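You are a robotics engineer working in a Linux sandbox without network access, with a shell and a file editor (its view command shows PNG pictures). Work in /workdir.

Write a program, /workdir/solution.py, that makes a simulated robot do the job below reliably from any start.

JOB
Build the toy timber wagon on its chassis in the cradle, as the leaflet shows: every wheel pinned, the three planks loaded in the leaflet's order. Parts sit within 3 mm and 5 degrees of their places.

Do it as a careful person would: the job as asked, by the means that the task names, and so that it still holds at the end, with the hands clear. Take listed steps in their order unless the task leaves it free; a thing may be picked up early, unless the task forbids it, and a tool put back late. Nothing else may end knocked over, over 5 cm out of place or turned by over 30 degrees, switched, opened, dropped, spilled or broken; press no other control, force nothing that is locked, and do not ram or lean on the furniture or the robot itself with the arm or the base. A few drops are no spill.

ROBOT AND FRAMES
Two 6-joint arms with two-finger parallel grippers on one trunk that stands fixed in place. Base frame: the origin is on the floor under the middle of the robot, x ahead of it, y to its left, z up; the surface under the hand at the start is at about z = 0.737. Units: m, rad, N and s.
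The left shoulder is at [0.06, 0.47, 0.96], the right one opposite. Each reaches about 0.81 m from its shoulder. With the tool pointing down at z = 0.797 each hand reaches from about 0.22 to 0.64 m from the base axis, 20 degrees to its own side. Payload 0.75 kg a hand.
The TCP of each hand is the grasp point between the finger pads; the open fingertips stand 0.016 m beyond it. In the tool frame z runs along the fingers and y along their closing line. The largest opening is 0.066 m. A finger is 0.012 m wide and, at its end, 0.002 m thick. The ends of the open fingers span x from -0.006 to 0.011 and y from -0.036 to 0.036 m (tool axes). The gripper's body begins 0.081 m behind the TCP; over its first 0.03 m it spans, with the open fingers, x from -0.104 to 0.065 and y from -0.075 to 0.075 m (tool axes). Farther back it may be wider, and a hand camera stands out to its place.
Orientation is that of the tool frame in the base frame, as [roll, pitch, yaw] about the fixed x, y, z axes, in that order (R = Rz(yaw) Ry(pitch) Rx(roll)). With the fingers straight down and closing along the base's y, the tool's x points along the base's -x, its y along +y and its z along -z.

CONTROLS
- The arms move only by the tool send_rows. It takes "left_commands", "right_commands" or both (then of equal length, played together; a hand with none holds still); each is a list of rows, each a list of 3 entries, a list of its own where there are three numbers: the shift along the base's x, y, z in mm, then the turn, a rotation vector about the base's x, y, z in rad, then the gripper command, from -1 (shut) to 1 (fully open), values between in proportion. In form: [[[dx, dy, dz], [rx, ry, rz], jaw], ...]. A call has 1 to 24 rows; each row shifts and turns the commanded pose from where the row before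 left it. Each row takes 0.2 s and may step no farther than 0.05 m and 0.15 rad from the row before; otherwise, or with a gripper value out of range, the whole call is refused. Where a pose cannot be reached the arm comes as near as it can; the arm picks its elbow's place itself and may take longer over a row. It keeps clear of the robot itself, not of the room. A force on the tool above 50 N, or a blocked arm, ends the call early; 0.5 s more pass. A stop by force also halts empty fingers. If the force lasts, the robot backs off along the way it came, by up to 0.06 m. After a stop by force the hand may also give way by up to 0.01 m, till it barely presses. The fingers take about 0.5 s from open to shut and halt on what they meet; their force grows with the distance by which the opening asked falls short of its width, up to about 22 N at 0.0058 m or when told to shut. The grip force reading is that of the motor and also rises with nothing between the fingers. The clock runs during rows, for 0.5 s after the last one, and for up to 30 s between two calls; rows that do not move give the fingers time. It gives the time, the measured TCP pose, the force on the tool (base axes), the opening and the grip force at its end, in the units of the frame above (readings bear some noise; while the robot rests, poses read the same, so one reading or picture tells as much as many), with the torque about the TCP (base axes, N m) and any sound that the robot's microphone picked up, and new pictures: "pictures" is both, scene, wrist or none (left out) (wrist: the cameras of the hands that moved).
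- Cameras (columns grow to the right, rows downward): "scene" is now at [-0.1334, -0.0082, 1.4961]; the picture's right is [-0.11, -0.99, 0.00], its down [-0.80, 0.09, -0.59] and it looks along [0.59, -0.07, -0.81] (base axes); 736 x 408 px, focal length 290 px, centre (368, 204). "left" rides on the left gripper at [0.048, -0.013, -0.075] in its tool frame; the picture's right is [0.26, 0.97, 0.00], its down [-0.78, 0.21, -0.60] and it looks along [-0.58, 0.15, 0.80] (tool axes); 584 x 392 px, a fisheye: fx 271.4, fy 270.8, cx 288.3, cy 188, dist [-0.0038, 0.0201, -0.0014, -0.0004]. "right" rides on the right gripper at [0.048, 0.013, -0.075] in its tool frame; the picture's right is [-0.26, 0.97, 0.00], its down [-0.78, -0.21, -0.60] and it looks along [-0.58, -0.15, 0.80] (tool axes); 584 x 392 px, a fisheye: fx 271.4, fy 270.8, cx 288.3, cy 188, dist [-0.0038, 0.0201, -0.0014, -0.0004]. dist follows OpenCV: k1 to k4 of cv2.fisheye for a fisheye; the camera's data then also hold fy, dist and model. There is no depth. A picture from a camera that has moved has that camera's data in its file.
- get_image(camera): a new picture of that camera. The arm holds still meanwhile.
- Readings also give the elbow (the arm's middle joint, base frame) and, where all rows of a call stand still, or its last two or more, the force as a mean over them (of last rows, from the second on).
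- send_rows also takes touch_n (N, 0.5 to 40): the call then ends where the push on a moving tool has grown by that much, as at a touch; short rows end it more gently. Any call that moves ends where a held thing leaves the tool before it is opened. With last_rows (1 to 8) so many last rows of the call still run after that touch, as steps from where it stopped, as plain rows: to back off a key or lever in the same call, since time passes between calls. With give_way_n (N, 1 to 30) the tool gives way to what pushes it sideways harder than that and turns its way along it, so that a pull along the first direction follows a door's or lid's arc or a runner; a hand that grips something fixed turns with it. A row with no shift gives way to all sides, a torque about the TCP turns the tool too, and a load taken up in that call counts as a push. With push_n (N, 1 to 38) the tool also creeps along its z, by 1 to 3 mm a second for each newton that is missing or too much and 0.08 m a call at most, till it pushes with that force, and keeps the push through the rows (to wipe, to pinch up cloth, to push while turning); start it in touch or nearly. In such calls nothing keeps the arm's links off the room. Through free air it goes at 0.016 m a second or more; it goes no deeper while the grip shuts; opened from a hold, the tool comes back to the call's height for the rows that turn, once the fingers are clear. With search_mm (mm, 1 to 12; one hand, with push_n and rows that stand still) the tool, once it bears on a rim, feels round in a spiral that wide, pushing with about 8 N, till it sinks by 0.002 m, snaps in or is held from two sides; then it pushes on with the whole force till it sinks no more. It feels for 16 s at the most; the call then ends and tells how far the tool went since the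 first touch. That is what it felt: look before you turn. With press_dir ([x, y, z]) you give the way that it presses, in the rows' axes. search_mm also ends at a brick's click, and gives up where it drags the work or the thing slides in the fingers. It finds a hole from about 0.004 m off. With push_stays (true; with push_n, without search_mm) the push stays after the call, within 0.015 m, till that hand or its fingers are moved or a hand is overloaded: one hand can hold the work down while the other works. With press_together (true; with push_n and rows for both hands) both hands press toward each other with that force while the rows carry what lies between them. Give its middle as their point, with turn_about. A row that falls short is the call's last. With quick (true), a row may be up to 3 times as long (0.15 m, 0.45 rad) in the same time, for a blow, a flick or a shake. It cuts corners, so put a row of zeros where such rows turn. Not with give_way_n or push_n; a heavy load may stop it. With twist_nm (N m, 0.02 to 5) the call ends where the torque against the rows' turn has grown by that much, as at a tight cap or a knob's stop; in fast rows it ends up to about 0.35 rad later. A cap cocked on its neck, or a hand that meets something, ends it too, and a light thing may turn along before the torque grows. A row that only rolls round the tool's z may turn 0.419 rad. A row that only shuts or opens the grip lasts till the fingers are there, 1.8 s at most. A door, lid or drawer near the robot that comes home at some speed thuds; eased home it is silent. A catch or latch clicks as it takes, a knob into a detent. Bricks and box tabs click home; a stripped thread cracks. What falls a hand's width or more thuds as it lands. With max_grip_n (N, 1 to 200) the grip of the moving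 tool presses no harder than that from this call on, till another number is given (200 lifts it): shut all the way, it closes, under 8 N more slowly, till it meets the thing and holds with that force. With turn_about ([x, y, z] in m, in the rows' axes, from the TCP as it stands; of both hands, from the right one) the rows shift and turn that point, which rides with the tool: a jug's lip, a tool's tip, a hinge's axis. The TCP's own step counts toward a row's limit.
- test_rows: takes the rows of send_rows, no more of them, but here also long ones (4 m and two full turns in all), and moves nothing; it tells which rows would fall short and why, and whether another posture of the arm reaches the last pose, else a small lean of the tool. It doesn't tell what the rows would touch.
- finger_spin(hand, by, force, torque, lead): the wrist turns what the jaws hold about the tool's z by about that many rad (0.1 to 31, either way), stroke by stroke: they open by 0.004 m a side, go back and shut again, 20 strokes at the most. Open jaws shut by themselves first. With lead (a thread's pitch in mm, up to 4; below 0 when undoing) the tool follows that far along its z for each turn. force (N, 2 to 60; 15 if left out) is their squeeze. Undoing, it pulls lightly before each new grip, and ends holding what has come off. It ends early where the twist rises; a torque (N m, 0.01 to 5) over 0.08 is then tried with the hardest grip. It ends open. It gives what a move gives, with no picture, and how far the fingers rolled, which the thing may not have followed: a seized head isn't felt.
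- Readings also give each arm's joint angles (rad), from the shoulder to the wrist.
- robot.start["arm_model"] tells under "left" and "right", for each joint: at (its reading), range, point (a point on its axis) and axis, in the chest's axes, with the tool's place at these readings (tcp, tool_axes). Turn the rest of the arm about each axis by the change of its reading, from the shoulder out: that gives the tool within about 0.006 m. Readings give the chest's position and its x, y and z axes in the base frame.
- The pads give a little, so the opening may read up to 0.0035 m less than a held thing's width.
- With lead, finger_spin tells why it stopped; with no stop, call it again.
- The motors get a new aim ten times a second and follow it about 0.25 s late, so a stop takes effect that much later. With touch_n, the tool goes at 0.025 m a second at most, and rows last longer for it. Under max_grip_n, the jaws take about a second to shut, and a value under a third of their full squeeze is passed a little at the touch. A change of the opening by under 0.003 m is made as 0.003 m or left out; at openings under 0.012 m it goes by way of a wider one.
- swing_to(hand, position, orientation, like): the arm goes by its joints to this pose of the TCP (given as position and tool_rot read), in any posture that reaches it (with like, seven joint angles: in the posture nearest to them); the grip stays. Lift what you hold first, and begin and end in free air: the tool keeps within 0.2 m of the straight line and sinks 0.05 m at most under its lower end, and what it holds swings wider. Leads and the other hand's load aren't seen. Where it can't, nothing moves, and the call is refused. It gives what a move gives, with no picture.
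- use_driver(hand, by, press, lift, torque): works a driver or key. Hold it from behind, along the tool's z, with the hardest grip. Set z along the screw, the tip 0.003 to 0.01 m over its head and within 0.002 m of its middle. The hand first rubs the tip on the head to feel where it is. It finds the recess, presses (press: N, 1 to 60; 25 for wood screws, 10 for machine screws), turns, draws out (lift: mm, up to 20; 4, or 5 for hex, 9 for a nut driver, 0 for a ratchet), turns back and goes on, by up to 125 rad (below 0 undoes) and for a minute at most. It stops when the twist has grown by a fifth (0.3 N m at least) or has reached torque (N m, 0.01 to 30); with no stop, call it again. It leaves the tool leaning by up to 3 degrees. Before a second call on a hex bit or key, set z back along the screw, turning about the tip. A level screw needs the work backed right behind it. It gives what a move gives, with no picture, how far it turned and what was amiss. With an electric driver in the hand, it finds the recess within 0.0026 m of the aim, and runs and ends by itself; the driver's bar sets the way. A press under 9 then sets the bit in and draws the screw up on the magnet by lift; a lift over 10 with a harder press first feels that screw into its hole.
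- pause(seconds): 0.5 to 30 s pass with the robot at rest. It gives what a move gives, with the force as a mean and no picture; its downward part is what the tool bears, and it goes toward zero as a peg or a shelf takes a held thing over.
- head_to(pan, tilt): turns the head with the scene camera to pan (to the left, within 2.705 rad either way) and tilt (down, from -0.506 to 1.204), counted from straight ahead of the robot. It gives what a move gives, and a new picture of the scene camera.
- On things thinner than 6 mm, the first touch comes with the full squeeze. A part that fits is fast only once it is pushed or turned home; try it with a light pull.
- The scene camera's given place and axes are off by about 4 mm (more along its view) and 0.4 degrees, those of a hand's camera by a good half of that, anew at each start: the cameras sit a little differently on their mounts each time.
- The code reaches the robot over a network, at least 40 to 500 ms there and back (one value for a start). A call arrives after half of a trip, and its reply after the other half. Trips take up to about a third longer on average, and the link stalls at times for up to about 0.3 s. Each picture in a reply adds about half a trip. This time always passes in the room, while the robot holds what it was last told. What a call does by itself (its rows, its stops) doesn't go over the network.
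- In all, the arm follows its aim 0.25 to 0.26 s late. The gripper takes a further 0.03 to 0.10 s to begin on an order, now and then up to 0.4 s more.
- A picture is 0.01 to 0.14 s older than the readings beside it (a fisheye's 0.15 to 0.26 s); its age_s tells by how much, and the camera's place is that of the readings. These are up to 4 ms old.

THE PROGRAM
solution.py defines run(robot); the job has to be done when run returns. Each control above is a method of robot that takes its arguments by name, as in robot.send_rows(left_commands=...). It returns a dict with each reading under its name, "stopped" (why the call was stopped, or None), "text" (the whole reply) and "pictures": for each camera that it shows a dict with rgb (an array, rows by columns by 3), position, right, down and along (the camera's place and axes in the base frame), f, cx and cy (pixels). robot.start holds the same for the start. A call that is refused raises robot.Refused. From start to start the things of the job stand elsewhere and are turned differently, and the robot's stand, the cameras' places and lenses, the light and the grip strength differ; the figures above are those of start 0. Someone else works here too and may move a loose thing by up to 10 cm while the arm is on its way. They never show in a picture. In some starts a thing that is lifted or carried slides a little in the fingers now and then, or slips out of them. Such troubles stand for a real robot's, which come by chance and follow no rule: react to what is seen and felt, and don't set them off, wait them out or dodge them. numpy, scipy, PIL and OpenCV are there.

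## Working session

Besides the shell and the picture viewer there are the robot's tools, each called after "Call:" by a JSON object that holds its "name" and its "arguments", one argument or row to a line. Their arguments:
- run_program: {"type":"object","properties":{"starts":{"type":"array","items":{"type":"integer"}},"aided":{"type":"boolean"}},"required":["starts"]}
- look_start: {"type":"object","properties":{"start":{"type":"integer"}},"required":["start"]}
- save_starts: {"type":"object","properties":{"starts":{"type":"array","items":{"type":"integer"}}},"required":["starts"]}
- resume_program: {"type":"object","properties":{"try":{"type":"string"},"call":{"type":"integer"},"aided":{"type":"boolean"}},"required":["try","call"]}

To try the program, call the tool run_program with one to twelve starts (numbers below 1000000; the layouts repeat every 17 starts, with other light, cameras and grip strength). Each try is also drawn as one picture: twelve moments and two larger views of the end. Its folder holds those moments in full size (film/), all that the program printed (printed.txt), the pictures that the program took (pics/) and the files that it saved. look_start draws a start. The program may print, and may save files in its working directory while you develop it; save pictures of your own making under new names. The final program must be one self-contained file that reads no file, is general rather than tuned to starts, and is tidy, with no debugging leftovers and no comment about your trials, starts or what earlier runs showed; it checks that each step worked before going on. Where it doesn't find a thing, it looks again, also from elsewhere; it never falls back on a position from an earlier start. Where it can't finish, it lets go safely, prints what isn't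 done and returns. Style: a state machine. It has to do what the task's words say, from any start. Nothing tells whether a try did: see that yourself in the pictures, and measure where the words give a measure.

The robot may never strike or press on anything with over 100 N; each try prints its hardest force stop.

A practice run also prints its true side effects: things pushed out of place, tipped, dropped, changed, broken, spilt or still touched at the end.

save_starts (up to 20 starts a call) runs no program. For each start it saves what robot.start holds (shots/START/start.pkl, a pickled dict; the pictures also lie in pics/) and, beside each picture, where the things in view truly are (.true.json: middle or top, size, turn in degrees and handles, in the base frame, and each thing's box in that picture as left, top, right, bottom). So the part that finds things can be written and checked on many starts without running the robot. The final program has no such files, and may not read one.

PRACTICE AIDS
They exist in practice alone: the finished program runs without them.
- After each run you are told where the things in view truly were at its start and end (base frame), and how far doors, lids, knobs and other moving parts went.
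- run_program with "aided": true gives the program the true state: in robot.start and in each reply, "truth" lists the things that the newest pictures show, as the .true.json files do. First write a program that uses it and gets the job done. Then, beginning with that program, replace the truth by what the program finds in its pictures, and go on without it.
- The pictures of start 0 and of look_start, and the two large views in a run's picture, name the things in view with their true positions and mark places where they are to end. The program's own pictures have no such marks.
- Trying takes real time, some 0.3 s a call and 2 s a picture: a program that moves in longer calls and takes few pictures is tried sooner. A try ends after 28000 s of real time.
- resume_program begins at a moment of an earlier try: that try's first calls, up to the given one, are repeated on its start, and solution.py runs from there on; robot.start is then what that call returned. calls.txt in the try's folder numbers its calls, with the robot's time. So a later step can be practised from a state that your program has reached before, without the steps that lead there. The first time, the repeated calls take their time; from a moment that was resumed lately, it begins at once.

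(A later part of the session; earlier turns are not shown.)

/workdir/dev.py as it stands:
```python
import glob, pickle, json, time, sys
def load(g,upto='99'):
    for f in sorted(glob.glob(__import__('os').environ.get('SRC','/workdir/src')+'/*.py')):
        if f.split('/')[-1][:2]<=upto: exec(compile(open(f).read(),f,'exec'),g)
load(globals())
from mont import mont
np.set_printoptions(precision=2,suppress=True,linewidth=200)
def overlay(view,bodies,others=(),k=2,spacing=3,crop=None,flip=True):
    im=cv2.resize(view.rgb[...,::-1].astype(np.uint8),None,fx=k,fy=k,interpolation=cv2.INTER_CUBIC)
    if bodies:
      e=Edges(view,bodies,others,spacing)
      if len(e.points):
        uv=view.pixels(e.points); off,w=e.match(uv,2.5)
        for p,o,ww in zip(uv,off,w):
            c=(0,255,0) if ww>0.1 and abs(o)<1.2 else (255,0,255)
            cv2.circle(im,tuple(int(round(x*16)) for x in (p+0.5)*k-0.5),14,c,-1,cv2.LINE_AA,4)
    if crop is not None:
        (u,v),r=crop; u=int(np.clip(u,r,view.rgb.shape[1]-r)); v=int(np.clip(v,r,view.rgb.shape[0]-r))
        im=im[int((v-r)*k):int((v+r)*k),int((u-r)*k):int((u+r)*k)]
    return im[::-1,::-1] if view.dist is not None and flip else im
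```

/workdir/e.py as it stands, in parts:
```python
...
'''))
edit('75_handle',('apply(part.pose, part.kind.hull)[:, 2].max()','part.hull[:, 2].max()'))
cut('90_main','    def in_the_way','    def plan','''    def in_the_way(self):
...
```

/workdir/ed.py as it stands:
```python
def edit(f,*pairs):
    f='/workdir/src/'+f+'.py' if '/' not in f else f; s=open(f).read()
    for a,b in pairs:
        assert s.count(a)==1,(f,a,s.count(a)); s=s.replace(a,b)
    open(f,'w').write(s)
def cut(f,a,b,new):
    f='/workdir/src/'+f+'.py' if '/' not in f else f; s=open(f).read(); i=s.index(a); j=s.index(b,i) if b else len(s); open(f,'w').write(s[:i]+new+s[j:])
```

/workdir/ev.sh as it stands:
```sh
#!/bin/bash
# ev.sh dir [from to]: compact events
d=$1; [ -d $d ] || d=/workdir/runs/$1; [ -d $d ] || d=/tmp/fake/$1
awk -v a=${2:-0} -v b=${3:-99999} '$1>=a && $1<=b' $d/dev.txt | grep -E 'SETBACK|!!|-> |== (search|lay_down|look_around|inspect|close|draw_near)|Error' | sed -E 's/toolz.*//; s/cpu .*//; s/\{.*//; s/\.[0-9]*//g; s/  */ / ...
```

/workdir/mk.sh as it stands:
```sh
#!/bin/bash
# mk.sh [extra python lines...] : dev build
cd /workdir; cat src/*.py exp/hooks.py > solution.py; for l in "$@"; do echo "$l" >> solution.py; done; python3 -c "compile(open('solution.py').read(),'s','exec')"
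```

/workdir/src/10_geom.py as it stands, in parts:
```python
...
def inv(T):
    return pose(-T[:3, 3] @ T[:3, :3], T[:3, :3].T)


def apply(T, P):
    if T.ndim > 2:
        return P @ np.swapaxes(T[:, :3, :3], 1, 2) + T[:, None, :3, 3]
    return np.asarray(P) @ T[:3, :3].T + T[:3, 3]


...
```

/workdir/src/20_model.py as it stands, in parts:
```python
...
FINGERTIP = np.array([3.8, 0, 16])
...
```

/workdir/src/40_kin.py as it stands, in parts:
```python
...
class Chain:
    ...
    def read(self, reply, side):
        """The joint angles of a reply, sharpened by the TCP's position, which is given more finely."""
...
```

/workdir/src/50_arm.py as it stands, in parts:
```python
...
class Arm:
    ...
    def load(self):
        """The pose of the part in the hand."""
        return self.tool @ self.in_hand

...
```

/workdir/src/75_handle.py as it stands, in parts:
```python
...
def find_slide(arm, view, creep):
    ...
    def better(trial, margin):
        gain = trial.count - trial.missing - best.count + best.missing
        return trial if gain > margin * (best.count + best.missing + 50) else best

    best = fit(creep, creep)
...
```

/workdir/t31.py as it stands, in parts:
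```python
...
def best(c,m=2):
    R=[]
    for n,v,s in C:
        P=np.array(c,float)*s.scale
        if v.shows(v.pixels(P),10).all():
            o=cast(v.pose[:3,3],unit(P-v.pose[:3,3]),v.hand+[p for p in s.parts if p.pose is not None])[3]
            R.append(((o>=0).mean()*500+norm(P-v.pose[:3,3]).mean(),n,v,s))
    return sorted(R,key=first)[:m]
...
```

```bash
cd /workdir; for s in 170 171 172 174 175 176 177 178 179; do echo "=== $s"; awk '/-> dark plank/{f=1} f' data/logs/033_start$s/dev.txt | awk '/== press/{n=0} / off \[/{n++; o=$0} /== release/{print n, o} /seat .*plank/||/TRUE.*plank/||/SETBACK/' | sed -E 's/true-seen.*//; s/  */ /g; s/depth.*//' | cut -c1-80 | paste -sd'|' | sed -E 's/ (True)//g; s/ plank//g' | fold -w 230; done
```

```text
=== 170
1 525 off [ 0.6 -0.3 3.9 -0.1 0.1 0. ] |528 seat dark 1 0.94/113 1.0 [ 0.9 -0.2 0. 0.1 0. 0.2] |533 seat dark 1 0.95/157 0.9 [ 0.9 -0. -0.1 0. -0.1 0. ] |4 565 off [-0.1 0.4 2.5 0.1 -0.1 0.2] |568 seat pale 1 0.98/132 0.6 [ 0.1 0.
4 -0.1 0.1 -0. 0.2] |573 seat pale 1 0.93/143 0.4 [ 0.2 0.1 0.4 0.1 -0. 0. ] |1 596 off [-0.5 -0. 2.8 0.1 0. -0. ] |599 seat reddish 1 0.98/143 0.5 [-0.5 0.1 -0.3 0.1 -0.2 -0.1] |604 seat dark 1 0.96/101 0.9 [ 0.9 -0.2 0.1 -0.3 0.
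 0.1] |604 seat pale 1 0.99/100 0.4 [ 0.2 0. 0.4 -0.3 0.1 0. ] |604 seat reddish 1 1.00/106 0.1 [0. 0.1 0. 0.2 0.1 0. ] |614 TRUE dark [ 0.6 0.2 -0.4] 0|614 TRUE pale [-0.4 0.1 0.3] 0|614 TRUE reddish [-0.4 0.1 0. ] 0
=== 171
1 576 off [-0.2 -0.4 3.1 0.2 -1. 0.4] |579 seat dark 1 0.96/116 0.7 [-0.1 -0.3 -0. 0.1 -0. 0.4] |584 seat dark 1 0.97/146 0.4 [ 0.1 0.3 -0.7 -0. -0.2 0.1] |2 606 off [ 0.6 -0. 3.7 -0.1 -0.1 -0.1] |609 seat pale 1 0.96/131 0.4 [ 0.
3 -0.1 -0.2 0.1 -0.2 -0.2] |614 seat pale 1 0.93/151 1.1 [ 1.1 0.2 -0.4 0.1 0. -0.2] |4 647 off [ 0.3 0.2 3.7 -0.1 -0.3 0.3] |650 seat reddish 1 0.99/143 1.0 [ 0.6 -0.6 -0.3 0.1 -0.3 -0.2] |655 seat dark 1 0.98/102 0.4 [-0. 0.2 -0
.4 -0.1 0.1 0.3] |655 seat pale 1 0.98/67 0.2 [ 0.1 0. -0.1 0. 0.1 -0.3] |655 seat reddish 1 0.89/100 2.8 [ 2.8 0.2 -0.9 0.1 0. -0. ] |659 seat reddish 2 0.94/250 1.3 [ 1.3 -0.1 -0.5 -0. -0.2 -0.3] |663 TRUE dark [ 0.1 0.5 -0. ] 0
|663 TRUE pale [ 1.1 0.7 -0.6] 0|663 TRUE reddish [ 1.2 -0.3 -0.1] 0
=== 172
1 643 off [-0.3 0.5 1.7 0.1 0.1 0.2] |646 seat dark 1 0.94/120 0.9 [-0.2 0.6 -0. -0.1 0.1 0.3] |651 seat dark 1 0.98/170 1.0 [-0.2 0.8 -0.4 -0.1 -0.1 0.2] |2 674 off [0.5 0.3 2.6 0.5 0.2 0.3] |677 seat pale 1 1.00/136 1.1 [ 1.1 0.
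 -0.1 0.1 -0.1 0.3] |682 seat pale 1 0.97/155 1.4 [ 1.3 0.2 -0.3 -0. -0.1 0.3] |3 708 off [-0.1 0.7 2.6 0.3 0.1 0.1] |711 seat reddish 1 0.99/143 0.5 [-0.1 0.3 -0.3 0. -0.1 0.3] |716 seat dark 1 0.91/77 1.8 [-0.8 1.1 1.8 -0. -0.1 
-0. ] |716 seat pale 1 0.99/96 1.0 [ 0.8 -0.3 0.7 -0.4 -0.1 0.3] |716 seat reddish 1 0.98/116 0.4 [ 0.2 -0.2 0.1 0.1 -0.1 0.2] |724 TRUE dark [-0.6 2.1 0.2] 0|724 TRUE pale [ 1. 0.6 -0.3] 0|724 TRUE reddish [0.1 0.8 0.3] 0
=== 174
2 510 off [-0.2 0.5 2.3 0. 0.1 0. ] |513 seat dark 1 0.94/112 0.7 [ 0. 0.6 -1.1 -0.1 0.1 0.1] |518 seat dark 1 0.91/144 0.9 [ 0.1 0.8 -1. 0. 0.2 0.1] |2 544 off [-0.5 -0.3 1.6 0.2 -0.1 -0. ] |547 seat pale 1 0.99/134 0.0 [ 0. -0. 
-0.8 0.1 -0.2 -0. ] |552 seat pale 1 0.99/152 0.5 [ 0.5 0.2 -0.8 0.1 0.1 0.1] |2 579 off [-0. 0.6 3.3 -0.1 0.2 -0. ] |582 seat reddish 1 0.95/117 1.2 [-0.2 -0.5 -0.8 -0.2 -0.1 0.8] |587 seat dark 1 0.95/74 0.9 [ 0.2 0.8 -0.7 0.2 0
.2 0.1] |587 seat pale 1 0.98/63 0.6 [ 0.5 0.2 -0.3 -0. 0. 0.2] |587 seat reddish 1 1.00/141 1.0 [-0.7 -0.4 -0.9 0.2 -0.3 0.6] |601 TRUE dark [-0.4 0.9 0.1] 0|601 TRUE pale [0.8 0.2 0.2] 0
=== 175
3 562 off [-0. 0.6 1.5 -0. 0.2 0.1] |565 seat dark 1 0.91/109 0.7 [ 0.3 0.6 -0.5 0. 0. 0.1] |570 seat dark 1 0.98/171 1.1 [ 0.4 1. -0.3 -0.1 -0.1 0. ] |2 595 off [-0.2 0.5 2.2 -0.1 0.2 0.2] |598 seat pale 1 0.99/134 0.7 [ 0.2 0.5 
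0.1 0.1 -0.2 0.2] |603 seat pale 1 0.98/157 1.2 [ 0.8 0.7 -0.1 0.1 -0.1 0.1] |2 627 off [-0. -0.3 3.7 0.3 0.3 0.1] |630 seat reddish 1 0.99/141 1.3 [ 1. -0.3 1.3 0.1 -0.3 0.1] |635 seat dark 1 0.96/131 1.0 [0.3 0.7 1. 0.2 0.1 0.2]
 |635 seat pale 1 0.92/78 0.9 [ 0.3 0.5 0.8 0.2 -0.1 0.3] |635 seat reddish 1 0.99/123 0.7 [ 0.7 0.1 0. 0.1 -0.2 -0.1] |639 TRUE dark [0.7 0.8 0.2] 0|639 TRUE pale [ 0.7 0.8 -0.4] 0|639 TRUE reddish [ 0.7 -0.2 0. ] 0
=== 176
3 568 off [-0.4 -0.8 3.6 -0.2 -0.1 -0. ] |571 seat dark 1 0.93/113 0.8 [ 0.2 -0.6 0.4 0.2 -0.2 0.3] |576 seat dark 1 0.92/148 0.4 [ 0.4 -0. -0.1 0.2 -0.2 -0. ] |2 598 off [-0. -0.4 2.8 0.2 -0.2 -0.3] |601 seat pale 1 0.98/134 0.7 
[ 0. -0.4 0.3 0.1 -0.1 -0.4] |606 seat pale 1 0.96/157 0.9 [ 0.1 -0.5 0.4 0.1 -0.2 -0.5] |3 631 off [-0.4 -0.5 3. -0.2 -0.2 0.2] |634 seat reddish 1 0.98/141 0.9 [-0.4 -0.5 0.2 0.1 -0.2 0.3] |639 seat dark 1 0.92/128 0.5 [ 0.4 0. 
-0.2 0.1 -0.2 -0.3] |639 seat pale 1 0.96/102 0.7 [ 0.1 -0.4 0.1 -0.1 -0.2 -0.5] |639 seat reddish 1 0.95/153 0.5 [-0.1 -0.4 0. 0.1 -0.3 -0.1] |647 TRUE dark [0.2 0.3 0.3] 0|647 TRUE pale [ 0.2 0.3 -0.3] 0|647 TRUE reddish [ 0.1 -
0.7 0.1] 0
=== 177
3 578 off [ 0.7 -0.2 2.8 0.2 0.3 0.2] |581 seat dark 1 0.95/116 1.0 [ 0.8 0.2 0.3 0.1 -0.1 0.4] |586 seat dark 1 0.92/148 1.3 [ 1. 0.7 -0.5 -0. -0.1 0.2] |595 ## SETBACK stopped in row 7 (left hand): the held thing left the tool; 
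the c|609 seat dark 1 0.91/147 1.3 [ 0.9 0.7 -0.4 -0.1 -0.1 0.2] |2 635 off [-0.5 0.4 2.8 -0.1 0.2 0.1] |638 seat pale 1 1.00/127 1.0 [-0.8 0.3 -0.1 0.2 -0. 0.3] |643 seat pale 1 0.89/145 1.0 [-0.9 0.4 0.2 0.1 -0. 0.3] |1 663 off 
[ 0.4 -0.2 3.6 -0.4 0.1 0. ] |666 seat reddish 1 0.99/144 0.7 [-0.2 -0.2 0.2 0.1 -0.1 0.6] |671 seat dark 1 0.95/99 1.0 [ 0.8 0.2 0.3 -0. -0. 0.3] |671 seat pale 1 0.84/97 0.6 [-0.2 0.2 0.4 0. 0.2 0.5] |671 seat reddish 1 0.99/161
 0.7 [-0. 0.3 -0.3 0.1 -0.2 0.5] |679 TRUE dark [ 1.1 -0.4 0.3] 0|679 TRUE pale [ 0.2 0.6 -0.3] 0|679 TRUE reddish [ 0.1 -0.3 0. ] 0
=== 178
2 574 off [-0.3 -0.1 3.2 -0. 0.1 -0. ] |577 seat dark 1 0.93/112 0.7 [ 0.7 -0.2 -0.1 0. 0. 0. ] |582 seat dark 1 0.97/164 0.8 [ 0.6 0.3 -0.3 0. -0.1 -0.2] |3 610 off [-0.9 0.1 2.8 0.1 0.1 0.1] |613 seat pale 1 0.98/133 0.6 [-0.5 -
0.2 -0.2 0. -0.1 0.2] |618 seat pale 1 0.99/167 0.1 [-0.1 -0. -0.3 0.2 -0.2 -0.1] |3 648 off [ 0.1 -0.2 3. -0.3 0.5 0.2] |651 seat reddish 1 0.97/138 0.3 [ 0.1 -0.1 -0.3 0. -0.2 0.1] |656 seat dark 1 0.96/98 0.8 [ 0.6 0.5 -0.5 0.3
 0.1 0. ] |656 seat pale 1 0.98/90 0.3 [-0.3 0.1 -0.3 -0.1 0.1 0.1] |656 seat reddish 1 1.00/129 1.0 [ 0.9 0.3 -0.6 0.1 -0. -0.1] |664 TRUE dark [0.8 0.2 0.1] 0|664 TRUE pale [-0.2 -0. -0.1] 0|664 TRUE reddish [ 0.8 0.2 -0.3] 0
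=== 179
2 574 off [ 0. -0.2 3.7 -0. -0.1 0.1] |577 seat dark 1 0.92/117 0.3 [ 0.2 -0.2 -0.1 0. 0. -0. ] |582 seat dark 1 0.85/144 0.6 [ 0.6 -0. -0.2 0. -0.1 -0. ] |3 610 off [-0.3 0. 3.3 0.2 -0.3 0.3] |613 seat pale 1 0.97/134 0.8 [ 0.4 0
.5 0.7 0.2 -0.2 0.3] |618 seat pale 1 0.99/155 0.7 [ 0.4 0.3 0.5 -0.2 -0. 0.3] |1 636 off [ 0. -0.3 3.4 0. -0.2 -0.2] |639 seat reddish 1 0.99/142 1.1 [ 1. -0.4 0.9 0.1 -0.3 0.1] |644 seat dark 1 0.98/122 0.7 [ 0.2 -0.2 0.7 -0.3 0
. 0.1] |644 seat pale 1 0.93/89 0.5 [ 0.5 0.1 -0.2 0.1 -0.1 0.1] |644 seat reddish 1 0.98/160 1.2 [ 1.1 -0.3 0.1 0.1 -0.1 0. ] |652 TRUE dark [-0.1 0.2 -0.8] 0|652 TRUE pale [-0.1 0.2 -0.4] 0|652 TRUE reddish [ 0.6 -1. -1. ] 0
```

```bash
cd /workdir; for s in 171 172 177 178 179; do echo "=== $s"; ./ev.sh 033_start$s | grep -v '!!' | grep -B1 -A2 '##' | cut -c1-90; done
```

```text
=== 171
117 bolster [79 -144 9] -> None R c0 g4
125 ## stopped in row 7 (right hand): the held thing L the tool; the commanded pose is now
127 == search clock 333 
134 bolster [80 -145 9] -> None R c0 g2
=== 172
167 small wheel [-95 196 28] -> front L wheel L c0 g0
177 ## stopped in row 7 (left hand): the held thing L the tool; the commanded pose is now 
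179 == search clock 451 
186 small wheel [-94 196 29] -> front L wheel L c2 g0
193 ## stopped in row 7 (left hand): the held thing L the tool; the commanded pose is now 
195 == look_around clock 481 
217 == search clock 532 
225 small wheel [-92 166 22] -> front L wheel L c3 g6
233 ## stopped in row 7 (left hand): the held thing L the tool; the commanded pose is now 
235 == search clock 573 
242 small wheel [-89 168 22] -> front L wheel L c4 g4
249 ## stopped in row 5 (left hand): the held thing L the tool; the commanded pose is now 
251 == look_around clock 605 
273 == search clock 657 
281 small wheel [-89 170 21] -> front L wheel L c4 g6
288 ## stopped in row 3 (left hand): the held thing L the tool; the commanded pose is now 
290 small wheel [-89 169 20] -> front L wheel L c5 g4
311 large wheel [0 -196 35] -> rear R wheel R c0 g0
=== 177
125 small wheel [-97 -199 29] -> front R wheel R c0 g0
133 ## stopped in row 7 (right hand): the held thing L the tool; the commanded pose is now
135 == search clock 369 
142 small wheel [-97 198 29] -> front R wheel L c0 g0
165 small wheel [-96 -224 20] -> front L wheel L c5 g6
173 ## stopped in row 4 (left hand): the held thing L the tool; the commanded pose is now 
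175 == search clock 452 
185 small wheel [-91 -225 22] -> front L wheel L c6 g6
--
586 pale plank [-48 357 13] -> pale plank L c0 g13
595 ## stopped in row 7 (left hand): the held thing L the tool; the commanded pose is now 
597 == search clock 1366 
609 pale plank [-45 356 13] -> pale plank L c0 g9
=== 178
487 stake [-107 -317 38] -> front R stake R c0 g1
504 ## the stake does not show in the fingers
512 ## the stake does not show in the fingers
513 == lay_down clock 1081 
520 == search clock 1104 
=== 179
169 large wheel [-0 -198 36] -> rear R wheel R c0 g0
180 ## stopped in row 5 (right hand): the held thing L the tool; the commanded pose is now
182 == search clock 518 
189 large wheel [-1 -198 36] -> rear R wheel R c2 g0
--
262 pin [-130 -58 5] -> front R pin R c3 g12
272 ## stopped in row 6 (right hand): the held thing L the tool; the commanded pose is now
274 == search clock 748 
281 pin [-133 -33 6] -> None R c1 g42
```

```bash
cd /workdir; awk '($1>=167 && $1<=179) || ($1>=186 && $1<=194) || ($1>=225 && $1<=234)|| ($1>=242 && $1<=250) || ($1>=281 && $1<=306)' runs/033_start172/dev.txt | grep -v '!!' | sed -E 's/ cpu.*//; s/  */ /g; s/true-seen.*//' | cut -c1-150; sed -n '175,179p' runs/033_start172/calls.txt | cut -c1-600
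```

```text
167 seat front right wheel 1 0.89/142 0.2 [-0. -0.1 -0.4 1. -0.1 -0. ] True 
167 == choose clock 420
167 == review clock 420
167 == pick clock 420
167 small wheel [-95.8 196.1 28.8] -> front left wheel left cost 0.60 grip 0 risk 0 open 26 toolz [ -0.3 -0.1 -10. ]
169 mv 34 miss [0.5 0.1 2.3] trim [-0.3 -0. -0.1] F [ 0.6 0.3 -0.9]
170 mv 1 miss [-0.2 0.2 -0.3] trim [-0.1 -0.1 0.1] F [-0.9 -0.3 1.2]
171 mv 23 miss [0.2 0.5 0.3] trim [-0.1 -0.1 0.3] F [ 0.1 -0.2 0. ]
172 sight 0.95/571 0.91/167 fix [0.4 0.1 0.2] d [ 0.7 -0. -0. ] [0.1 0.2 0. ] rel [-0.8 -0.6 32.4] F [ 0.1 -0.2 0. ] 
173 mv 4 miss [-0.8 2.8 -1.7] trim [ 0.4 -1. 0.8] F [-0. 0.2 0.8]
174 sight 0.92/548 0.92/179 fix [-0.3 0. 0.3] d [ 0.4 -0. 0.2] [-0.1 0.1 0.2] rel [-1.9 -2.9 12. ] F [-0. 0.2 0.8] 
175 mv 3 miss [ 0.6 -1.6 0.6] trim [ 0.4 -1. 0.8] F [ 0. 1.6 -0.3]
177 ## SETBACK stopped in row 7 (left hand): the held thing left the tool; the commanded pose is now the measured one
177 == recover clock 447
179 mv 8 miss [ 0.9 0. -0.8] trim [ 0.4 -1. 0.8] F [ 0.4 -0.6 -1.1]
179 == choose clock 451
179 == search clock 451
186 look_at [-94.4 196. 29.4] 0.88/992
186 ident small wheel 2 0.85 [-94.5 196. 29.1] tilt 90 
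186 == choose clock 463
186 == review clock 463
186 == pick clock 463
186 small wheel [-94.5 196. 29.1] -> front left wheel left cost 2.00 grip 0 risk 0 open 26 toolz [ -0.3 0. -10. ]
187 mv 15 miss [ 0.4 -0.7 0.1] trim [ 0.1 -0.1 0.4] F [-0.7 1.2 1.5]
188 sight 0.93/562 0.87/156 fix [-0.1 0.4 0.1] d [-0.2 -0. -0.2] [ 0.1 0.1 -0. ] rel [-1.1 0.7 32.1] F [-0.7 1.2 1.5] 
189 mv 4 miss [ 0.8 -0.1 0.6] trim [-0.2 -0.1 0.1] F [ 1. -0.3 0.9]
190 sight 0.92/553 0.87/160 fix [-0.2 0.1 0.2] d [0.1 0. 0.1] [-0.1 0. 0.1] rel [ 0.2 0.4 14.5] F [ 1. -0.3 0.9] 
191 mv 3 miss [0.5 0.1 0.1] trim [-0.2 -0.1 0.1] F [ 0.5 -0.7 0.2]
193 ## SETBACK stopped in row 7 (left hand): the held thing left the tool; the commanded pose is now the measured one
193 == recover clock 478
225 look_at [-90. 162.6 16.4] 0.87/933
225 ident small wheel 2 0.83 [-92.4 166.1 22.6] tilt 10 
225 == choose clock 553
225 == review clock 553
225 == pick clock 553
225 small wheel [-92.4 166.1 22.6] -> front left wheel left cost 3.37 grip 6 risk 0 open 36 toolz [ 3.8 6.1 -7. ]
226 mv 20 miss [ 0.8 0.6 -0.9] trim [-0.2 0.1 0.2] F [-0.2 1.7 0. ]
227 mv 1 miss [ 0.8 0.6 -0.3] trim [-0.4 -0.2 0.3] F [-0.7 2.2 0.4]
228 sight 0.89/532 0.92/143 fix [-0.4 -0.4 0.3] d [ 2.7 -1.1 1.2] [ 0.2 -0.1 -0.8] rel [-19.4 -1.3 17.5] F [-0.7 2.2 0.4] 
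229 mv 4 miss [-0. 0.1 -0.4] trim [-0.4 -0.2 0.4] F [0.2 3. 1. ]
230 sight 0.93/570 0.93/152 fix [-0.3 -0.6 0.2] d [-0.4 -0.3 0. ] [-0. 0. 0.1] rel [-4.5 -0.2 4.2] F [0.2 3. 1. ] 
231 mv 2 miss [ 0.3 -0.3 1.4] trim [-0.4 -0.2 0.4] F [ 0.1 -0.4 3.3]
233 ## SETBACK stopped in row 7 (left hand): the held thing left the tool; the commanded pose is now the measured one
233 == recover clock 569
242 look_at [-89.4 168.4 22. ] 0.87/950
242 ident small wheel 2 0.82 [-89. 168. 22.2] tilt 169 
242 == choose clock 587
242 == review clock 587
242 == pick clock 587
242 small wheel [-89. 168. 22.2] -> front left wheel left cost 4.39 grip 4 risk 0 open 36 toolz [-0.5 4.9 -8.7]
243 mv 15 miss [-0.3 0.5 0.1] trim [-0.1 -0.1 0.1] F [-1.5 2.7 0.2]
244 sight 0.91/608 0.92/164 fix [-0.5 -0. -0.4] d [ 0.1 0.2 -0.2] [-0. 0.3 -0.4] rel [-12.7 1.2 22.3] F [-1.5 2.7 0.2] 
245 mv 4 miss [ 0.2 0.1 -0.4] trim [-0.1 -0.1 0.3] F [-0.8 1.6 1.4]
246 sight 0.85/506 0.93/131 fix [-0.5 -0.4 0. ] d [-0.2 -0.1 0. ] [ 0.1 -0.1 0.6] rel [-3.2 -0.1 6.2] F [-0.8 1.6 1.4] 
247 mv 2 miss [ 0.5 0.1 -0.1] trim [-0.1 -0.1 0.3] F [ 0.8 -0. 0.3]
249 ## SETBACK stopped in row 5 (left hand): the held thing left the tool; the commanded pose is now the measured one
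249 == recover clock 601
281 look_at [-86.6 167.5 19.1] 0.86/921
281 ident small wheel 2 0.86 [-89.3 170.1 21.4] tilt 167 
281 == choose clock 678
281 == review clock 678
281 == pick clock 678
281 small wheel [-89.3 170.1 21.4] -> front left wheel left cost 4.80 grip 6 risk 0 open 36 toolz [ 2.7 6.5 -7.1]
282 mv 19 miss [-0.6 0.1 -0.5] trim [0.2 0.2 0.1] F [-0.3 2.9 0. ]
283 mv 1 miss [-0.1 -0. -0.1] trim [0.2 0.1 0.1] F [-0.8 2.6 1.6]
284 sight 0.93/558 0.95/145 fix [-0.7 -0.4 0.1] d [3.8 0.4 0.4] [ 0.2 -0.2 -0.5] rel [-18.8 -0.3 18.3] F [-0.8 2.6 1.6] 
285 mv 4 miss [-0.1 0.4 -0.5] trim [0.2 0. 0.3] F [-0.3 2.8 1.2]
286 sight 0.92/535 0.93/151 fix [-0.6 -0.7 0.3] d [ 0. 0.1 -0. ] [0. 0. 0.] rel [-4.9 0. 4.4] F [-0.3 2.8 1.2] 
287 mv 2 miss [ 0.6 -1. 1.9] trim [0.2 0. 0.3] F [-1.5 3.7 3.5]
288 ## SETBACK stopped in row 3 (left hand): the held thing left the tool; the commanded pose is now the measured one
288 == recover clock 692
290 mv 8 miss [ 1. 0.9 -1. ] trim [0.2 0. 0.3] F [ 0.4 -2.2 -1.1]
290 == choose clock 696
290 == review clock 696
290 == pick clock 696
290 small wheel [-89. 169.9 20.9] -> front left wheel left cost 5.82 grip 4 risk 0 open 36 toolz [ 1.3 5.2 -8.4]
291 mv 7 miss [-0.3 -0. -0.7] trim [0.2 0. 0.3] F [ 1.1 -3.2 -1.4]
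293 sight 0.92/559 0.95/179 fix [-1.1 -2. -0.2] d [ 0.4 -0.9 0.8] [2.4 1.3 0.1] rel [-8.9 2.1 22.6] F [ 0.5 -2.1 -0.5] 
294 mv 4 miss [-0. 1.1 -2. ] trim [ 0.3 -0.3 1. ] F [-1.4 0.2 0. ]
295 sight 0.90/554 0.94/169 fix [-1.1 -2. 0.7] d [-2.5 1.5 -0.2] [0.1 0.1 0.8] rel [-1.6 0.7 4.6] F [-1.4 0.2 0. ] 
296 mv 2 miss [ 0. -1.5 1.3] trim [ 0.3 -0.3 1. ] F [ 0.9 -3.2 -0.9]
298 mv 6 miss [ 0.6 -2.2 0.9] trim [ 0.3 -0.3 1. ] F [ 0.6 -1.1 -1.7]
299 watch 0.90/453 0.94/127 0.94/127 0.94/127 fix [-1. -1.1 -0.3] inhand [ 0.1 0. 1.4 -0. -0.8 -0. ] gap 22.8 F [ 0.6 -1.1 -1.7]
299 == carry clock 707
301 mv 42 miss [ 0.3 -0.5 0.8] trim [ 0.1 -0.2 0.6] F [ 1.2 -1. -1.6]
302 mv 2 miss [-0.4 0.2 -0.3] trim [ 0.3 -0.2 0.6] F [-0.5 1.5 0.7]
303 watch 0.96/311 0.92/95 0.92/95 0.92/95 fix [-0.9 -1.6 -0. ] inhand [ 0.1 0. 1.4 -0. -0.8 -0. ] gap 22.8 F [-0.5 1.5 0.7]
303 wagon x -0.3 0.97/85 0.97/226
303 off [ -2.1 -21.9 49.3 0.1 -0.4 0.2] depth 44.5 0.96/106
303 == insert clock 719
304 mv 5 miss [-1. 0.2 0. ] trim [ 0.6 -0.1 0.6] F [-1.5 1.2 1.7]
305 mv 12 miss [ 0.2 0.4 -0.6] trim [ 0.6 -0.1 0.6] F [-0.7 0.7 1.3]
306 watch 0.93/219 0.88/119 0.92/141 0.86/117 fix [-0.3 -1.6 -0.1] inhand [ 0.2 -0.1 1.3 0.1 -1.8 0.1] gap 22.8 F [-0.7 0.7 1.3]
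306 off [ 0.9 0.2 36.2 -1. 0.2 0.3] depth 44.5 0.92/53
306 == press clock 725
175 443.1 s send_rows
176 444.7 s send_rows
177 447.0 s send_rows
178 448.6 s send_rows
179 451.0 s send_rows
```

```bash
cd /workdir; python3 - <<'E'
import glob,pickle,numpy as np
for d in sorted(glob.glob('data/logs/0[123][73]_*')):
    try: L=pickle.load(open(d+'/log.pkl','rb'))
    except: continue
    o=[]
    for name,idx,w in (('plank',(0,1,2),44),('wheel',(3,4,5,6),14),('stake',(9,10,11,12),10)):
        for side in ('left','right'):
            g=[l['gap']-w*l['scale'] for l in L if l.get('held') in idx and l['side']==side]
            if g: o.append('%s %s %.1f'%(name,side[0],np.median(g)))
    print(d[10:],*o,open(d+'/dev.txt').read().count('SETBACK stopped in row'))
E
grep -c squeeze old/src026b/80_board.py old/src028/80_board.py
```

```text
013_start14 wheel l -0.8 wheel r -0.8 0
013_start15 wheel l -0.7 wheel r -0.9 stake r -1.6 0
013_start6 wheel l -0.7 wheel r -0.7 stake r -1.2 0
017_start16 plank l -1.3 wheel l -0.9 wheel r -0.9 stake r -1.7 0
017_start18 plank l -0.8 wheel l -0.6 wheel r -0.5 stake r -1.1 0
017_start22 plank l -1.0 wheel l -0.9 wheel r -0.8 stake r -1.4 0
017_start28 plank l -0.8 wheel l -0.6 wheel r -0.6 stake r -1.4 0
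017_start30 plank l -0.8 wheel l -1.0 wheel r -1.0 stake r -1.3 1
017_start34 plank l -1.0 wheel l -0.9 wheel r -0.9 stake r -1.3 0
017_start36 plank l -1.0 wheel l -0.8 wheel r -0.8 stake r -1.4 0
017_start40 plank l -1.2 wheel l -1.0 wheel r -0.8 stake r -1.2 0
017_start46 plank l -0.7 wheel l -0.6 wheel r -0.6 stake r -1.1 0
017_start49 plank l -1.0 wheel l -1.1 wheel r -1.1 stake r -1.5 0
027_start120 plank l -0.9 wheel l -0.7 wheel r -0.7 stake r -1.2 1
027_start121 plank l -1.1 wheel l -0.5 wheel r -0.5 stake r -1.0 1
027_start122 plank l -1.2 wheel l -1.1 wheel r -1.1 stake r -1.5 0
027_start123 plank l -1.0 wheel l -0.8 wheel r -0.8 stake r -1.4 0
027_start124 plank l -1.2 wheel l -0.9 wheel r -0.9 stake r -1.3 0
027_start125 plank l -1.0 wheel l -0.9 wheel r -0.9 stake r -1.2 1
027_start126 plank l -0.9 wheel l -0.9 wheel r -0.9 stake r -1.3 0
027_start128 plank l -0.9 wheel l -0.7 wheel r -0.7 stake r -1.3 0
027_start129 plank l -1.0 wheel l -0.8 wheel r -1.0 stake r -1.3 0
027_start145 plank l -0.9 wheel l -0.7 wheel r -0.7 stake r -1.4 1
033_start170 plank l -1.0 wheel l -0.7 wheel r -0.7 stake r -1.3 0
033_start171 plank l -0.9 wheel l -0.8 wheel r -0.8 stake r -1.1 1
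033_start172 plank l -1.1 wheel l 4.3 wheel r -0.9 stake r -1.2 5
033_start173 wheel l -0.8 wheel r -0.8 stake r -1.4 1
033_start174 plank l -1.0 wheel l -1.0 wheel r -0.8 stake r -1.5 0
033_start175 plank l -1.2 wheel l -0.8 wheel r -0.8 stake r -1.4 0
033_start176 plank l -1.1 wheel l -0.8 wheel r -0.8 stake r -1.2 0
033_start177 plank l -0.7 wheel l -0.6 wheel r -0.6 stake r -1.3 3
033_start178 plank l -1.3 wheel l -0.9 wheel r -0.9 stake l -1.5 stake r -1.5 0
033_start179 plank l -1.3 wheel l -0.9 wheel r -0.9 stake r -1.3 2
old/src026b/80_board.py:2
old/src028/80_board.py:2
```

```bash
cd /workdir; awk '($1>=487 && $1<=530)' runs/033_start178/dev.txt | grep -vE '!!| mv ' | sed -E 's/ cpu.*//; s/  */ /g; s/true-seen.*//' | cut -c1-170; python3 lg.py 033_start178 4 2 90 497 501 504 504r 507 507r 512 512r 2>&1 | tail -1
```

```text
487 wagon x 1.1 0.88/552 0.82/318
487 seat front left stake 1 0.84/53 1.3 [ 0. -0.4 1.3 0.9 -0.1 -0. ] True 
487 == choose clock 1031
487 == review clock 1031
487 == pick clock 1031
487 stake [-107.4 -317.6 38.1] -> front right stake right cost 0.22 grip 1 risk 0 open 22 toolz [ 2.4 -1. -9.7]
490 sight 0.85/267 0.97/45 fix [-1.7 -1.1 -1.5] d [-0.4 0.3 -0. ] [-0.5 0.2 0.1] rel [10.1 0.3 38. ] F [-0.5 0.2 0.2] 
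492 sight 0.88/269 0.92/49 fix [-1.8 -1.1 -1.4] d [ 0.2 0.1 -0. ] [ 0. -0. 0.1] rel [ 7. 0.2 23.2] F [0.8 0.2 0.9] 
496 watch 0.87/274 0.83/45 0.84/44 0.84/43 fix [-1.4 -1.2 -1.4] inhand [-0.2 0. -1.2 -0.1 -0.7 0. ] gap 7.8 F [-0.3 -1.3 -2. ]
496 == carry clock 1046
499 watch 0.82/746 0.89/86 0.92/87 0.92/87 fix [ 0.8 0.2 -0.2] inhand [-0.2 0. -1.2 -0.1 -0.7 0. ] gap 7.8 F [-1.9 -5.1 -0.6]
499 wagon x 0.4 0.82/546 0.79/197
499 off [-0. -0.7 41.9 -0.5 0.3 0.2] depth 14.0 0.83/731
499 == insert clock 1054
502 watch 0.88/744 0.65/37 0.62/35 0.62/35 0.66/39 0.65/39 0.46/40 0.66/93 fix [-0.1 0.7 -0.6] inhand [ 25.4 -0.5 5.9 -1.4 -17.8 0.1] gap 7.8 F [-1.1 -0.9 -0.1]
502 wagon x -0.7 0.89/556 0.85/189
502 off [ -6.2 -7. -3.4 13.6 -10.7 0.1] depth 14.0 0.88/725
504 ## SETBACK the stake does not show in the fingers
504 == recover clock 1063
504 == carry clock 1063
508 watch 0.85/797 0.04/5 0.30/39 0.29/35 0.29/35 0.60/59 0.31/41 0.31/30 0.64/53 0.25/15 0.66/49 fix [-2. 0.7 -0.5] inhand [ 12.3 0.7 21.3 -0.8 -10.2 1.5] gap 7.8 F [0.6
508 off [-6.3 0.4 29.7 4.1 -7.1 -1.7] depth 14.0 0.85/541
508 == insert clock 1072
512 ## SETBACK the stake does not show in the fingers
512 == recover clock 1079
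513 == put_aside clock 1081
513 == lay_down clock 1081
520 == choose clock 1104
520 == search clock 1104
523 look_at [-113.4 -95.8 0. ] 0.93/1069
523 ident stake 1 0.78 [ -94.4 -129.8 4.6] tilt 90 
525 look_at [ -94.4 -129.8 4.6] 0.93/1040
527 look_at [ -94.4 -129.8 4.6] 0.93/1156
527 ident stake 2 0.81 [ -94.5 -129.8 4.8] tilt 90 
527 == choose clock 1119
527 == review clock 1119
527 == pick clock 1119
527 stake [ -94.5 -129.8 4.8] -> front right stake left cost 0.94 grip 9 risk 0 open 22 toolz [ 2.2 -3.6 -9.1]
KeyError: 497
```

```bash
cd /workdir; python3 lg.py 033_start178 4 1.7 110 499 502r 502 504r 508r 508 512r 512 2>&1 | tail -1;  awk '($1>=499 && $1<=520)' runs/033_start178/dev.txt | grep -E ' mv ' | sed -E 's/  */ /g'
```

```text
500 mv 5 miss [-0.2 0.8 0.8] trim [-0. -0.2 -0.2] F [0.8 0.2 0.7]
501 mv 11 miss [ 0.9 -0.5 0.1] trim [-0. -0.2 -0.2] F [-1.1 -0.9 -0.1]
503 mv 8 miss [ 0.4 0. -1.4] trim [-0. -0.2 -0.2] F [-0.9 0.4 -1. ]
506 mv 31 miss [-0.5 -0.5 -1.6] trim [ 0.2 -0.1 0.4] F [-3.3 -4.3 -0.6]
507 mv 1 miss [1.3 1.6 2.9] trim [-0.4 -0.5 -0.7] F [0.6 0.3 0.5]
509 mv 5 miss [-0.6 -0.8 -2.3] trim [-0.1 -0.2 0.2] F [-2.9 -4.6 -0.5]
510 mv 1 miss [-0.6 -0.6 -1.3] trim [ 0.2 -0.1 0.6] F [-1.7 -4.2 -1.3]
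511 mv 11 miss [0.7 1. 0.9] trim [ 0.2 -0.1 0.6] F [-2.2 -5.4 -0.9]
513 mv 4 miss [-0.1 -0.3 -0.9] trim [ 0.2 -0.1 0.6] F [-2.6 -4.9 -1.8]
516 mv 56 miss [1.3 0.6 1.6] trim [-0.3 -0.2 -0. ] F [ 1.8 2.9 -0.4]
517 mv 2 miss [ 0.6 -0.3 0.7] trim [-0.5 -0. -0.3] F [-0.6 0.1 1.4]
518 mv 11 miss [-0.1 0.1 0.1] trim [-0.5 -0. -0.3] F [ 0.2 1.2 -0.2]
520 mv 8 miss [-0.1 -1.2 -1. ] trim [-0.5 -0. -0.3] F [ 0.2 -0.6 -1.1]
```

View /workdir/v/a.png

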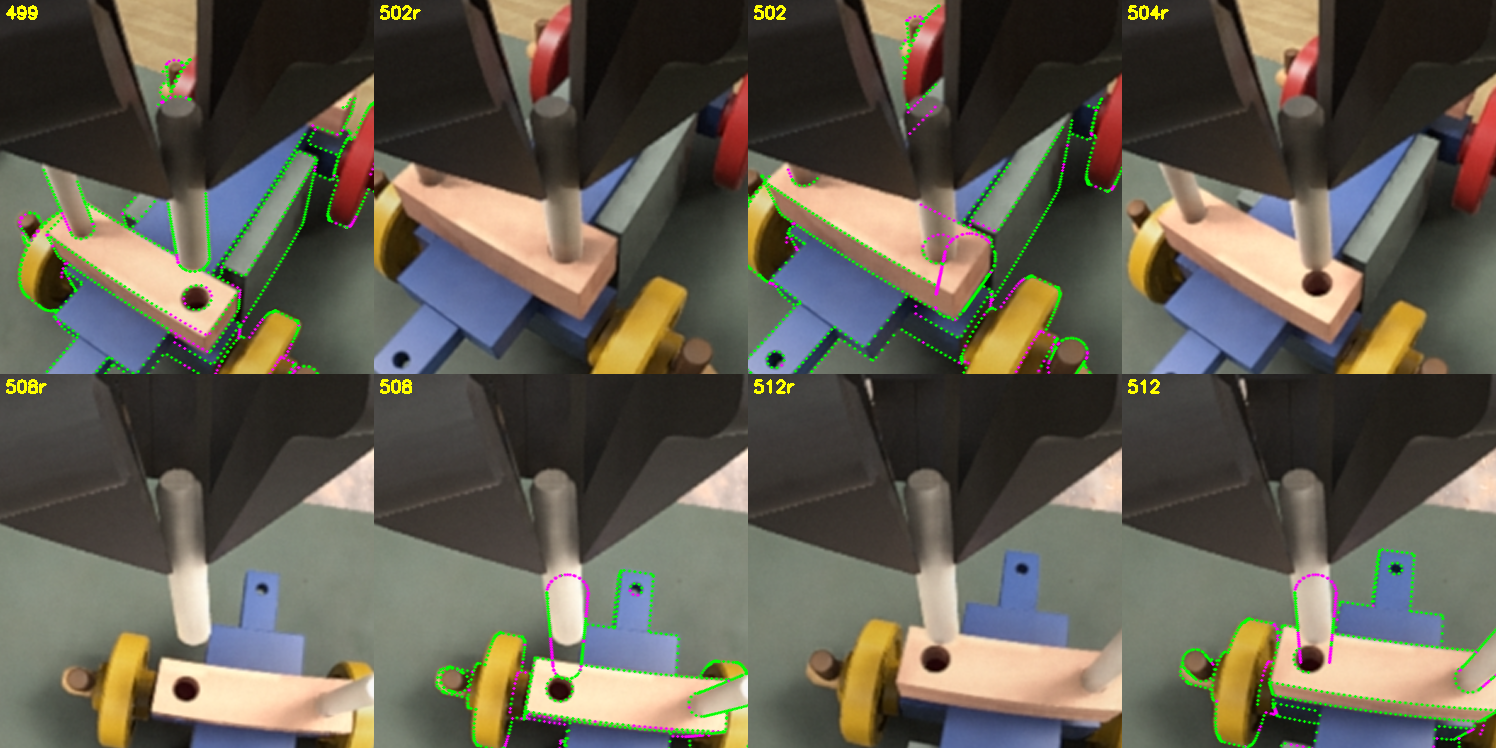

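```bash
cd /workdir; sed -n 60,90p src/20_model.py; grep -l find_slide *.py; cat sb.py | head -40
```

```text
    """The bench and the slope on which the leaflet stands, around the board's first place."""
    slope = [(x + 0.55 * (z - BENCH), y, z) for x in (183, 260) for y in (-300, 300) for z in (BENCH, 270)]
    return box("bench", (-201, 570), (-610, 610), (BENCH - 0.5, BENCH), s) + [Block("paper", slope)]


def stand_solids():
    """The robot's own plate and the feet of its arms, in the base frame."""
    solids = box("robot", (-300, 170), (-620, 620), (780, 833))
    return solids + sum((lathe("robot", (60, side * 470, 833), Z, [(0, 85), (160, 70)]) for side in (1, -1)), [])


def finger_solids(gap, paint="robot", grow=0.0):
    sections = ((-45, (-22.4, 21.2), (5.7, 27.4)), (FINGERTIP[2] + grow, (-1.2, 8.8), (0, 1.5)))
    return [Block(paint, [(xs[i] + grow * (2 * i - 1), side * (gap / 2 + ys[j] + grow * (2 * j - 1)), z)
                          for i in (0, 1) for j in (0, 1) for z, xs, ys in sections]) for side in (1, -1)]


def palm_solids(gap):
    """The roots of the fingers and the rail that they run on."""
    solids = box("robot", (-27, 27), (-75, 75), (-103, -78))
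    for side in (1, -1):
        solids += box("robot", (-25, 29), (side * (gap / 2 + 4.5), side * (gap / 2 + 30)), (-78, -44))
    return solids


def housing_solids(side):
    """The two cameras on a hand, and its motors up to the wrist."""
    return (box("robot", (42, 65), (side * 3, side * 27), (-95, -69))
            + box("robot", (27, 50), (side * 3, side * 18), (-103, -85))
            + box("robot", (-104, -55), (-22, 22), (-133, -95)) + box("robot", (-55, -20), (-15, 15), (-125, -100))
            + box("robot", (-25, 32), (-20, 20), (-215, -103)))
solution.py
wb.py
# search benchmark: pictures taken while a part was lost. sb.py glob [kind]
import os
os.environ['OMP_NUM_THREADS']=os.environ['OPENBLAS_NUM_THREADS']='1'
from lg import *
import re,collections
cv2.setNumThreads(1)
def cases(d):
    g=Log(d); st=None
    for line in open(d+'/dev.txt'):
        w=line.split()
        if len(w)>2 and w[1]=='==': st=w[2]
        if st=='search' and len(w)>1 and w[1]=='look_at' and int(w[0]) in g.by and 'file' in g.by[int(w[0])]: yield g,int(w[0])
def one(d):
  R=collections.defaultdict(list); seen=collections.Counter(); last={}
  for g,n in cases(d):
    l,v,site,held=g.get(n)
    for kind in dict.fromkeys(p.kind for p in site.lost()):
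        if len(sys.argv)>2 and sys.argv[2] not in kind.name: continue
        cen=lambda P:apply(P,(0,0,-10*site.scale*(kind.name=='linchpin')))
        T=[(apply(inv(site.frame),np.array(t['centre'])*1000),t['tilt']) for t in l['truth'] or [] if 'centre' in t and all(w in t['name'] for w in kind.name.split())]
        T=[(t,a) for t,a in T if t[2]>-30 and all(norm(t-cen(p.pose))>15 for p in site.parts if p.kind is kind and p.pose is not None)]
        T=[(t,a) for t,a in T if v.shows(v.pixels(t),15) and norm(t-v.pose[:3,3])<380 and cast(v.pose[:3,3],unit(t-v.pose[:3,3])[None],site.scene()+v.hand)[0][0]>norm(t-v.pose[:3,3])-6]
        key=(kind.name,)+tuple(np.round(T[0][0]/15)) if T else kind.name; seen[key]+=1
        if seen[key]>(8 if T else 5): continue
        C=[(q,cen(P)) for q,P in Finder(site,kind,[v]).candidates()]
        for t,a in T:
            R[kind.name,1].append(max([q for q,c in C if norm(c-t)<35],default=0))
            if key in last:
                q,P=Finder(site,kind,[v,last[key]]).identify(t+RNG.normal(0,4,3)); f=lambda a:min(a%90,90-a%90) if 'bol' in kind.name else min(a,180-a)
                R[kind.name,2].append(q if norm(cen(P)-t)<14 and abs(f(angle(P[:3,2],Z))-f(a))<12 else -q)
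            last[key]=v
        R[kind.name,'F']+=[q for q,c in C if q>.45 and all(norm(c-t)>35 for t,_ in T)]
  return d,R
if __name__=='__main__':
  A=collections.defaultdict(list)
  for d,R in multiprocessing.Pool(2).map(one,[d for d in sorted(glob.glob('data/logs/'+sys.argv[1])) if os.path.exists(d+'/log.pkl')],1):
    for k in dict.fromkeys(k for k,_ in R):
        if os.environ.get('V'): print(d[-11:],k,*[str(j)+': '+' '.join('%d'%(100*q) for q in R[k,j]) for j in (1,2,'F')],sep=' | ')
        for j in (1,2,'F'): A[k,j]+=R[k,j]
```

```bash
cd /workdir; cat wb.py; grep -n "colour = " src/65_find.py
```

```text
# replay of the in-hand tracker over logs
from lg import *
import types
np.set_printoptions(precision=1)
for d in sys.argv[1:]:
    try: g=Log(d)
    except Exception: continue
    ih=None; out=[]
    for l in g.L:
        if l['held'] is None or 'file' not in l: ih=None; continue
        _,v,site,held=g.get(l['n']); tool=v.pose@inv(l['mount'])
        if ih is None: ih=l['in_hand']; last=tool; continue
        held.pose=tool@ih; f=find_slide(types.SimpleNamespace(tool=tool,watched_at=last,held=held,load=held.pose,site=site),v,0.01); last=tool
        if norm(f.twist[:3])>.2 or f.found<.62: out.append('%d %s %.2f/%d %s'%(l['n'],held.name[:4],f.found,f.count,str(np.r_[f.twist[[0,2]],f.twist[4]/DEG]).replace('  ',' ') if norm(f.twist[:3])>.2 else ''))
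        ih=inv(tool)@f.motion@held.pose
    print(d[-11:],' | '.join(out),flush=True)
163:        colour = 0.75 + 0.5 * self.cover(stains, place[None])[0] + max(fit.count - fit.missing, 0) / 200
```

```bash
cd /workdir; python3 - <<'E'
from ed import *
edit('75_handle',('''        gain = trial.count - trial.missing - best.count + best.missing
        return trial if gain > margin * (best.count + best.missing + 50) else best
''','''        across, _, beyond = (apply(inv(arm.tool) @ trial.motion @ arm.load, arm.held.kind.hull) - FINGERTIP).T
        between_pads = ((abs(across) < 9) & (beyond < -1)).any()
        gain = trial.count - trial.missing - best.count + best.missing
        return trial if between_pads and gain > margin * (best.count + best.missing + 50) else best
'''))
E
export OMP_NUM_THREADS=1 OPENBLAS_NUM_THREADS=1; (python3 wb.py data/logs/033_start17{8,8,8,0,1,2,3} > /tmp/w1 & python3 wb.py data/logs/033_start17{4,5,6,7,9} data/logs/027_start12{0,5} > /tmp/w2; wait); cat /tmp/w1 /tmp/w2 | cut -c1-900
```

```text
33_start178 453 stak 0.95/84 [ 0.1 1. -2. ] | 458 stak 0.86/41 [0. 0.4 0.2] | 478 stak 0.98/46 [-0.1 0. -0.6]
33_start178 167 smal 0.93/144 [ 0.1 -0.4 -0.3] | 453 stak 0.94/83 [ 0.1 1. -2. ] | 458 stak 0.86/41 [0. 0.4 0.2] | 478 stak 0.99/47 [-0.1 0. -0.5]
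33_start178 167 smal 0.93/146 [ 0.2 -1. -0.4] | 453 stak 0.95/85 [ 0.1 1. -2. ] | 458 stak 0.85/40 [0. 0.4 0.2] | 478 stak 0.99/47 [-0.1 0. -0.6]
33_start170 134 smal 0.91/140 [-0.1 -0.6 0.1] | 385 bols 0.93/238 [0. 0.1 0.5] | 435 stak 0.98/79 [ 0.1 0.6 -1.2] | 438 stak 0.98/50 [0. 0.1 0.3] | 458 stak 0.99/35 [-0.  2.3 -0.4] | 461 stak 0.97/25 [ -2.6  0.9 -11.5] | 463 stak 0.82/54 [-0.1 -6.7 1.5] | 473 stak 0.89/21 [-0.  0.2 0. ] | 494 stak 0.89/72 [-0.1 -1.1 -0.2] | 501 stak 0.88/26 [0. 0.1 0.1]
33_start171 145 bols 0.97/239 [-0. -0.8 3.3] | 286 linc 0.92/38 [ 0. -1.2 -0.1] | 524 stak 1.00/47 [ 0.1 0.3 -1.2] | 576 dark 1.00/112 [-0.1 0.2 1.2]
33_start172 599 stak 0.92/35 [-0.1 -1.8 0.3]
33_start173 107 smal 0.93/158 [ 0. -0.6 -0. ] | 175 larg 0.91/149 [-0.1 -3.5 0.3]
33_start174 121 smal 0.85/126 [-0.5 -0.2 0.6] | 405 stak 0.54/28  | 408 stak 0.88/59 [ 0.1 4.4 -0.5] | 416 stak 0.62/17 
33_start175 151 smal 0.90/133 [-0.8 -0.9 0.9] | 221 larg 0.97/125 [-0.2 -0.3 0.5] | 270 linc 1.00/72 [ 0.2 -1.6 3.1] | 503 stak 0.93/66 [-0. -0.2 -0.6]
33_start176 189 smal 0.91/132 [-0.4 -0.2 0.5] | 329 linc 1.00/43 [ 0. -0.3 0.7] | 447 stak 0.92/63 [ 0.4 -2.1 -0.9] | 451 stak 0.91/65 [0. 3.5 0.4] | 503 stak 0.88/37 [ 0.  1.3 -0.3]
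33_start177 208 smal 0.91/135 [-0.3 0.6 0.1] | 520 stak 0.94/48 [ 0.1 0.2 -0.6] | 546 stak 0.67/42 [ 0.1 -0.4 -0.3]
33_start179 139 smal 0.92/138 [-0.8 -0.9 0.9] | 295 linc 1.00/62 [ 0. -1.8 0.5] | 386 linc 1.00/95 [-0.8 -0.7 0.3] | 572 dark 0.94/113 [ 0.2 -3.  0.2]
27_start120 75 linc 1.00/37 [ 0. -1.2 0.1] | 156 smal 0.92/143 [-0.5 -0.5 0.6] | 515 stak 0.99/37 [ 0.  0. -0.5] | 536 stak 0.96/86 [-0.2 1.2 0. ] | 564 dark 0.98/112 [-0.6 0.  1.3] | 617 redd 0.99/78 [ 0. -4. 0.] | 623 redd 0.98/129 [-1.6 -1.  1. ]
27_start125 182 smal 0.93/146 [ 0.1 -0.2 -0.1] | 277 linc 0.97/35 [ 0.1 -0.8 0.3] | 325 linc 1.00/34 [-0.3 1.  0.5] | 368 linc 0.96/27 [0.2 0.7 0.4]
```

```bash
cd /workdir; ./mk.sh "LIMIT=2600" "RESUME='/workdir/data/logs/033_start173/ck0461.pkl'"; ls data/logs/033_start173/ck04*; sed -n '459,462p' data/logs/033_start173/calls.txt
```

```text
data/logs/033_start173/ck0400.pkl
data/logs/033_start173/ck0422.pkl
data/logs/033_start173/ck0447.pkl
data/logs/033_start173/ck0461.pkl
459 1163.1 s send_rows
460 1165.0 s send_rows
461 1167.7 s send_rows
462 1170.3 s send_rows
```

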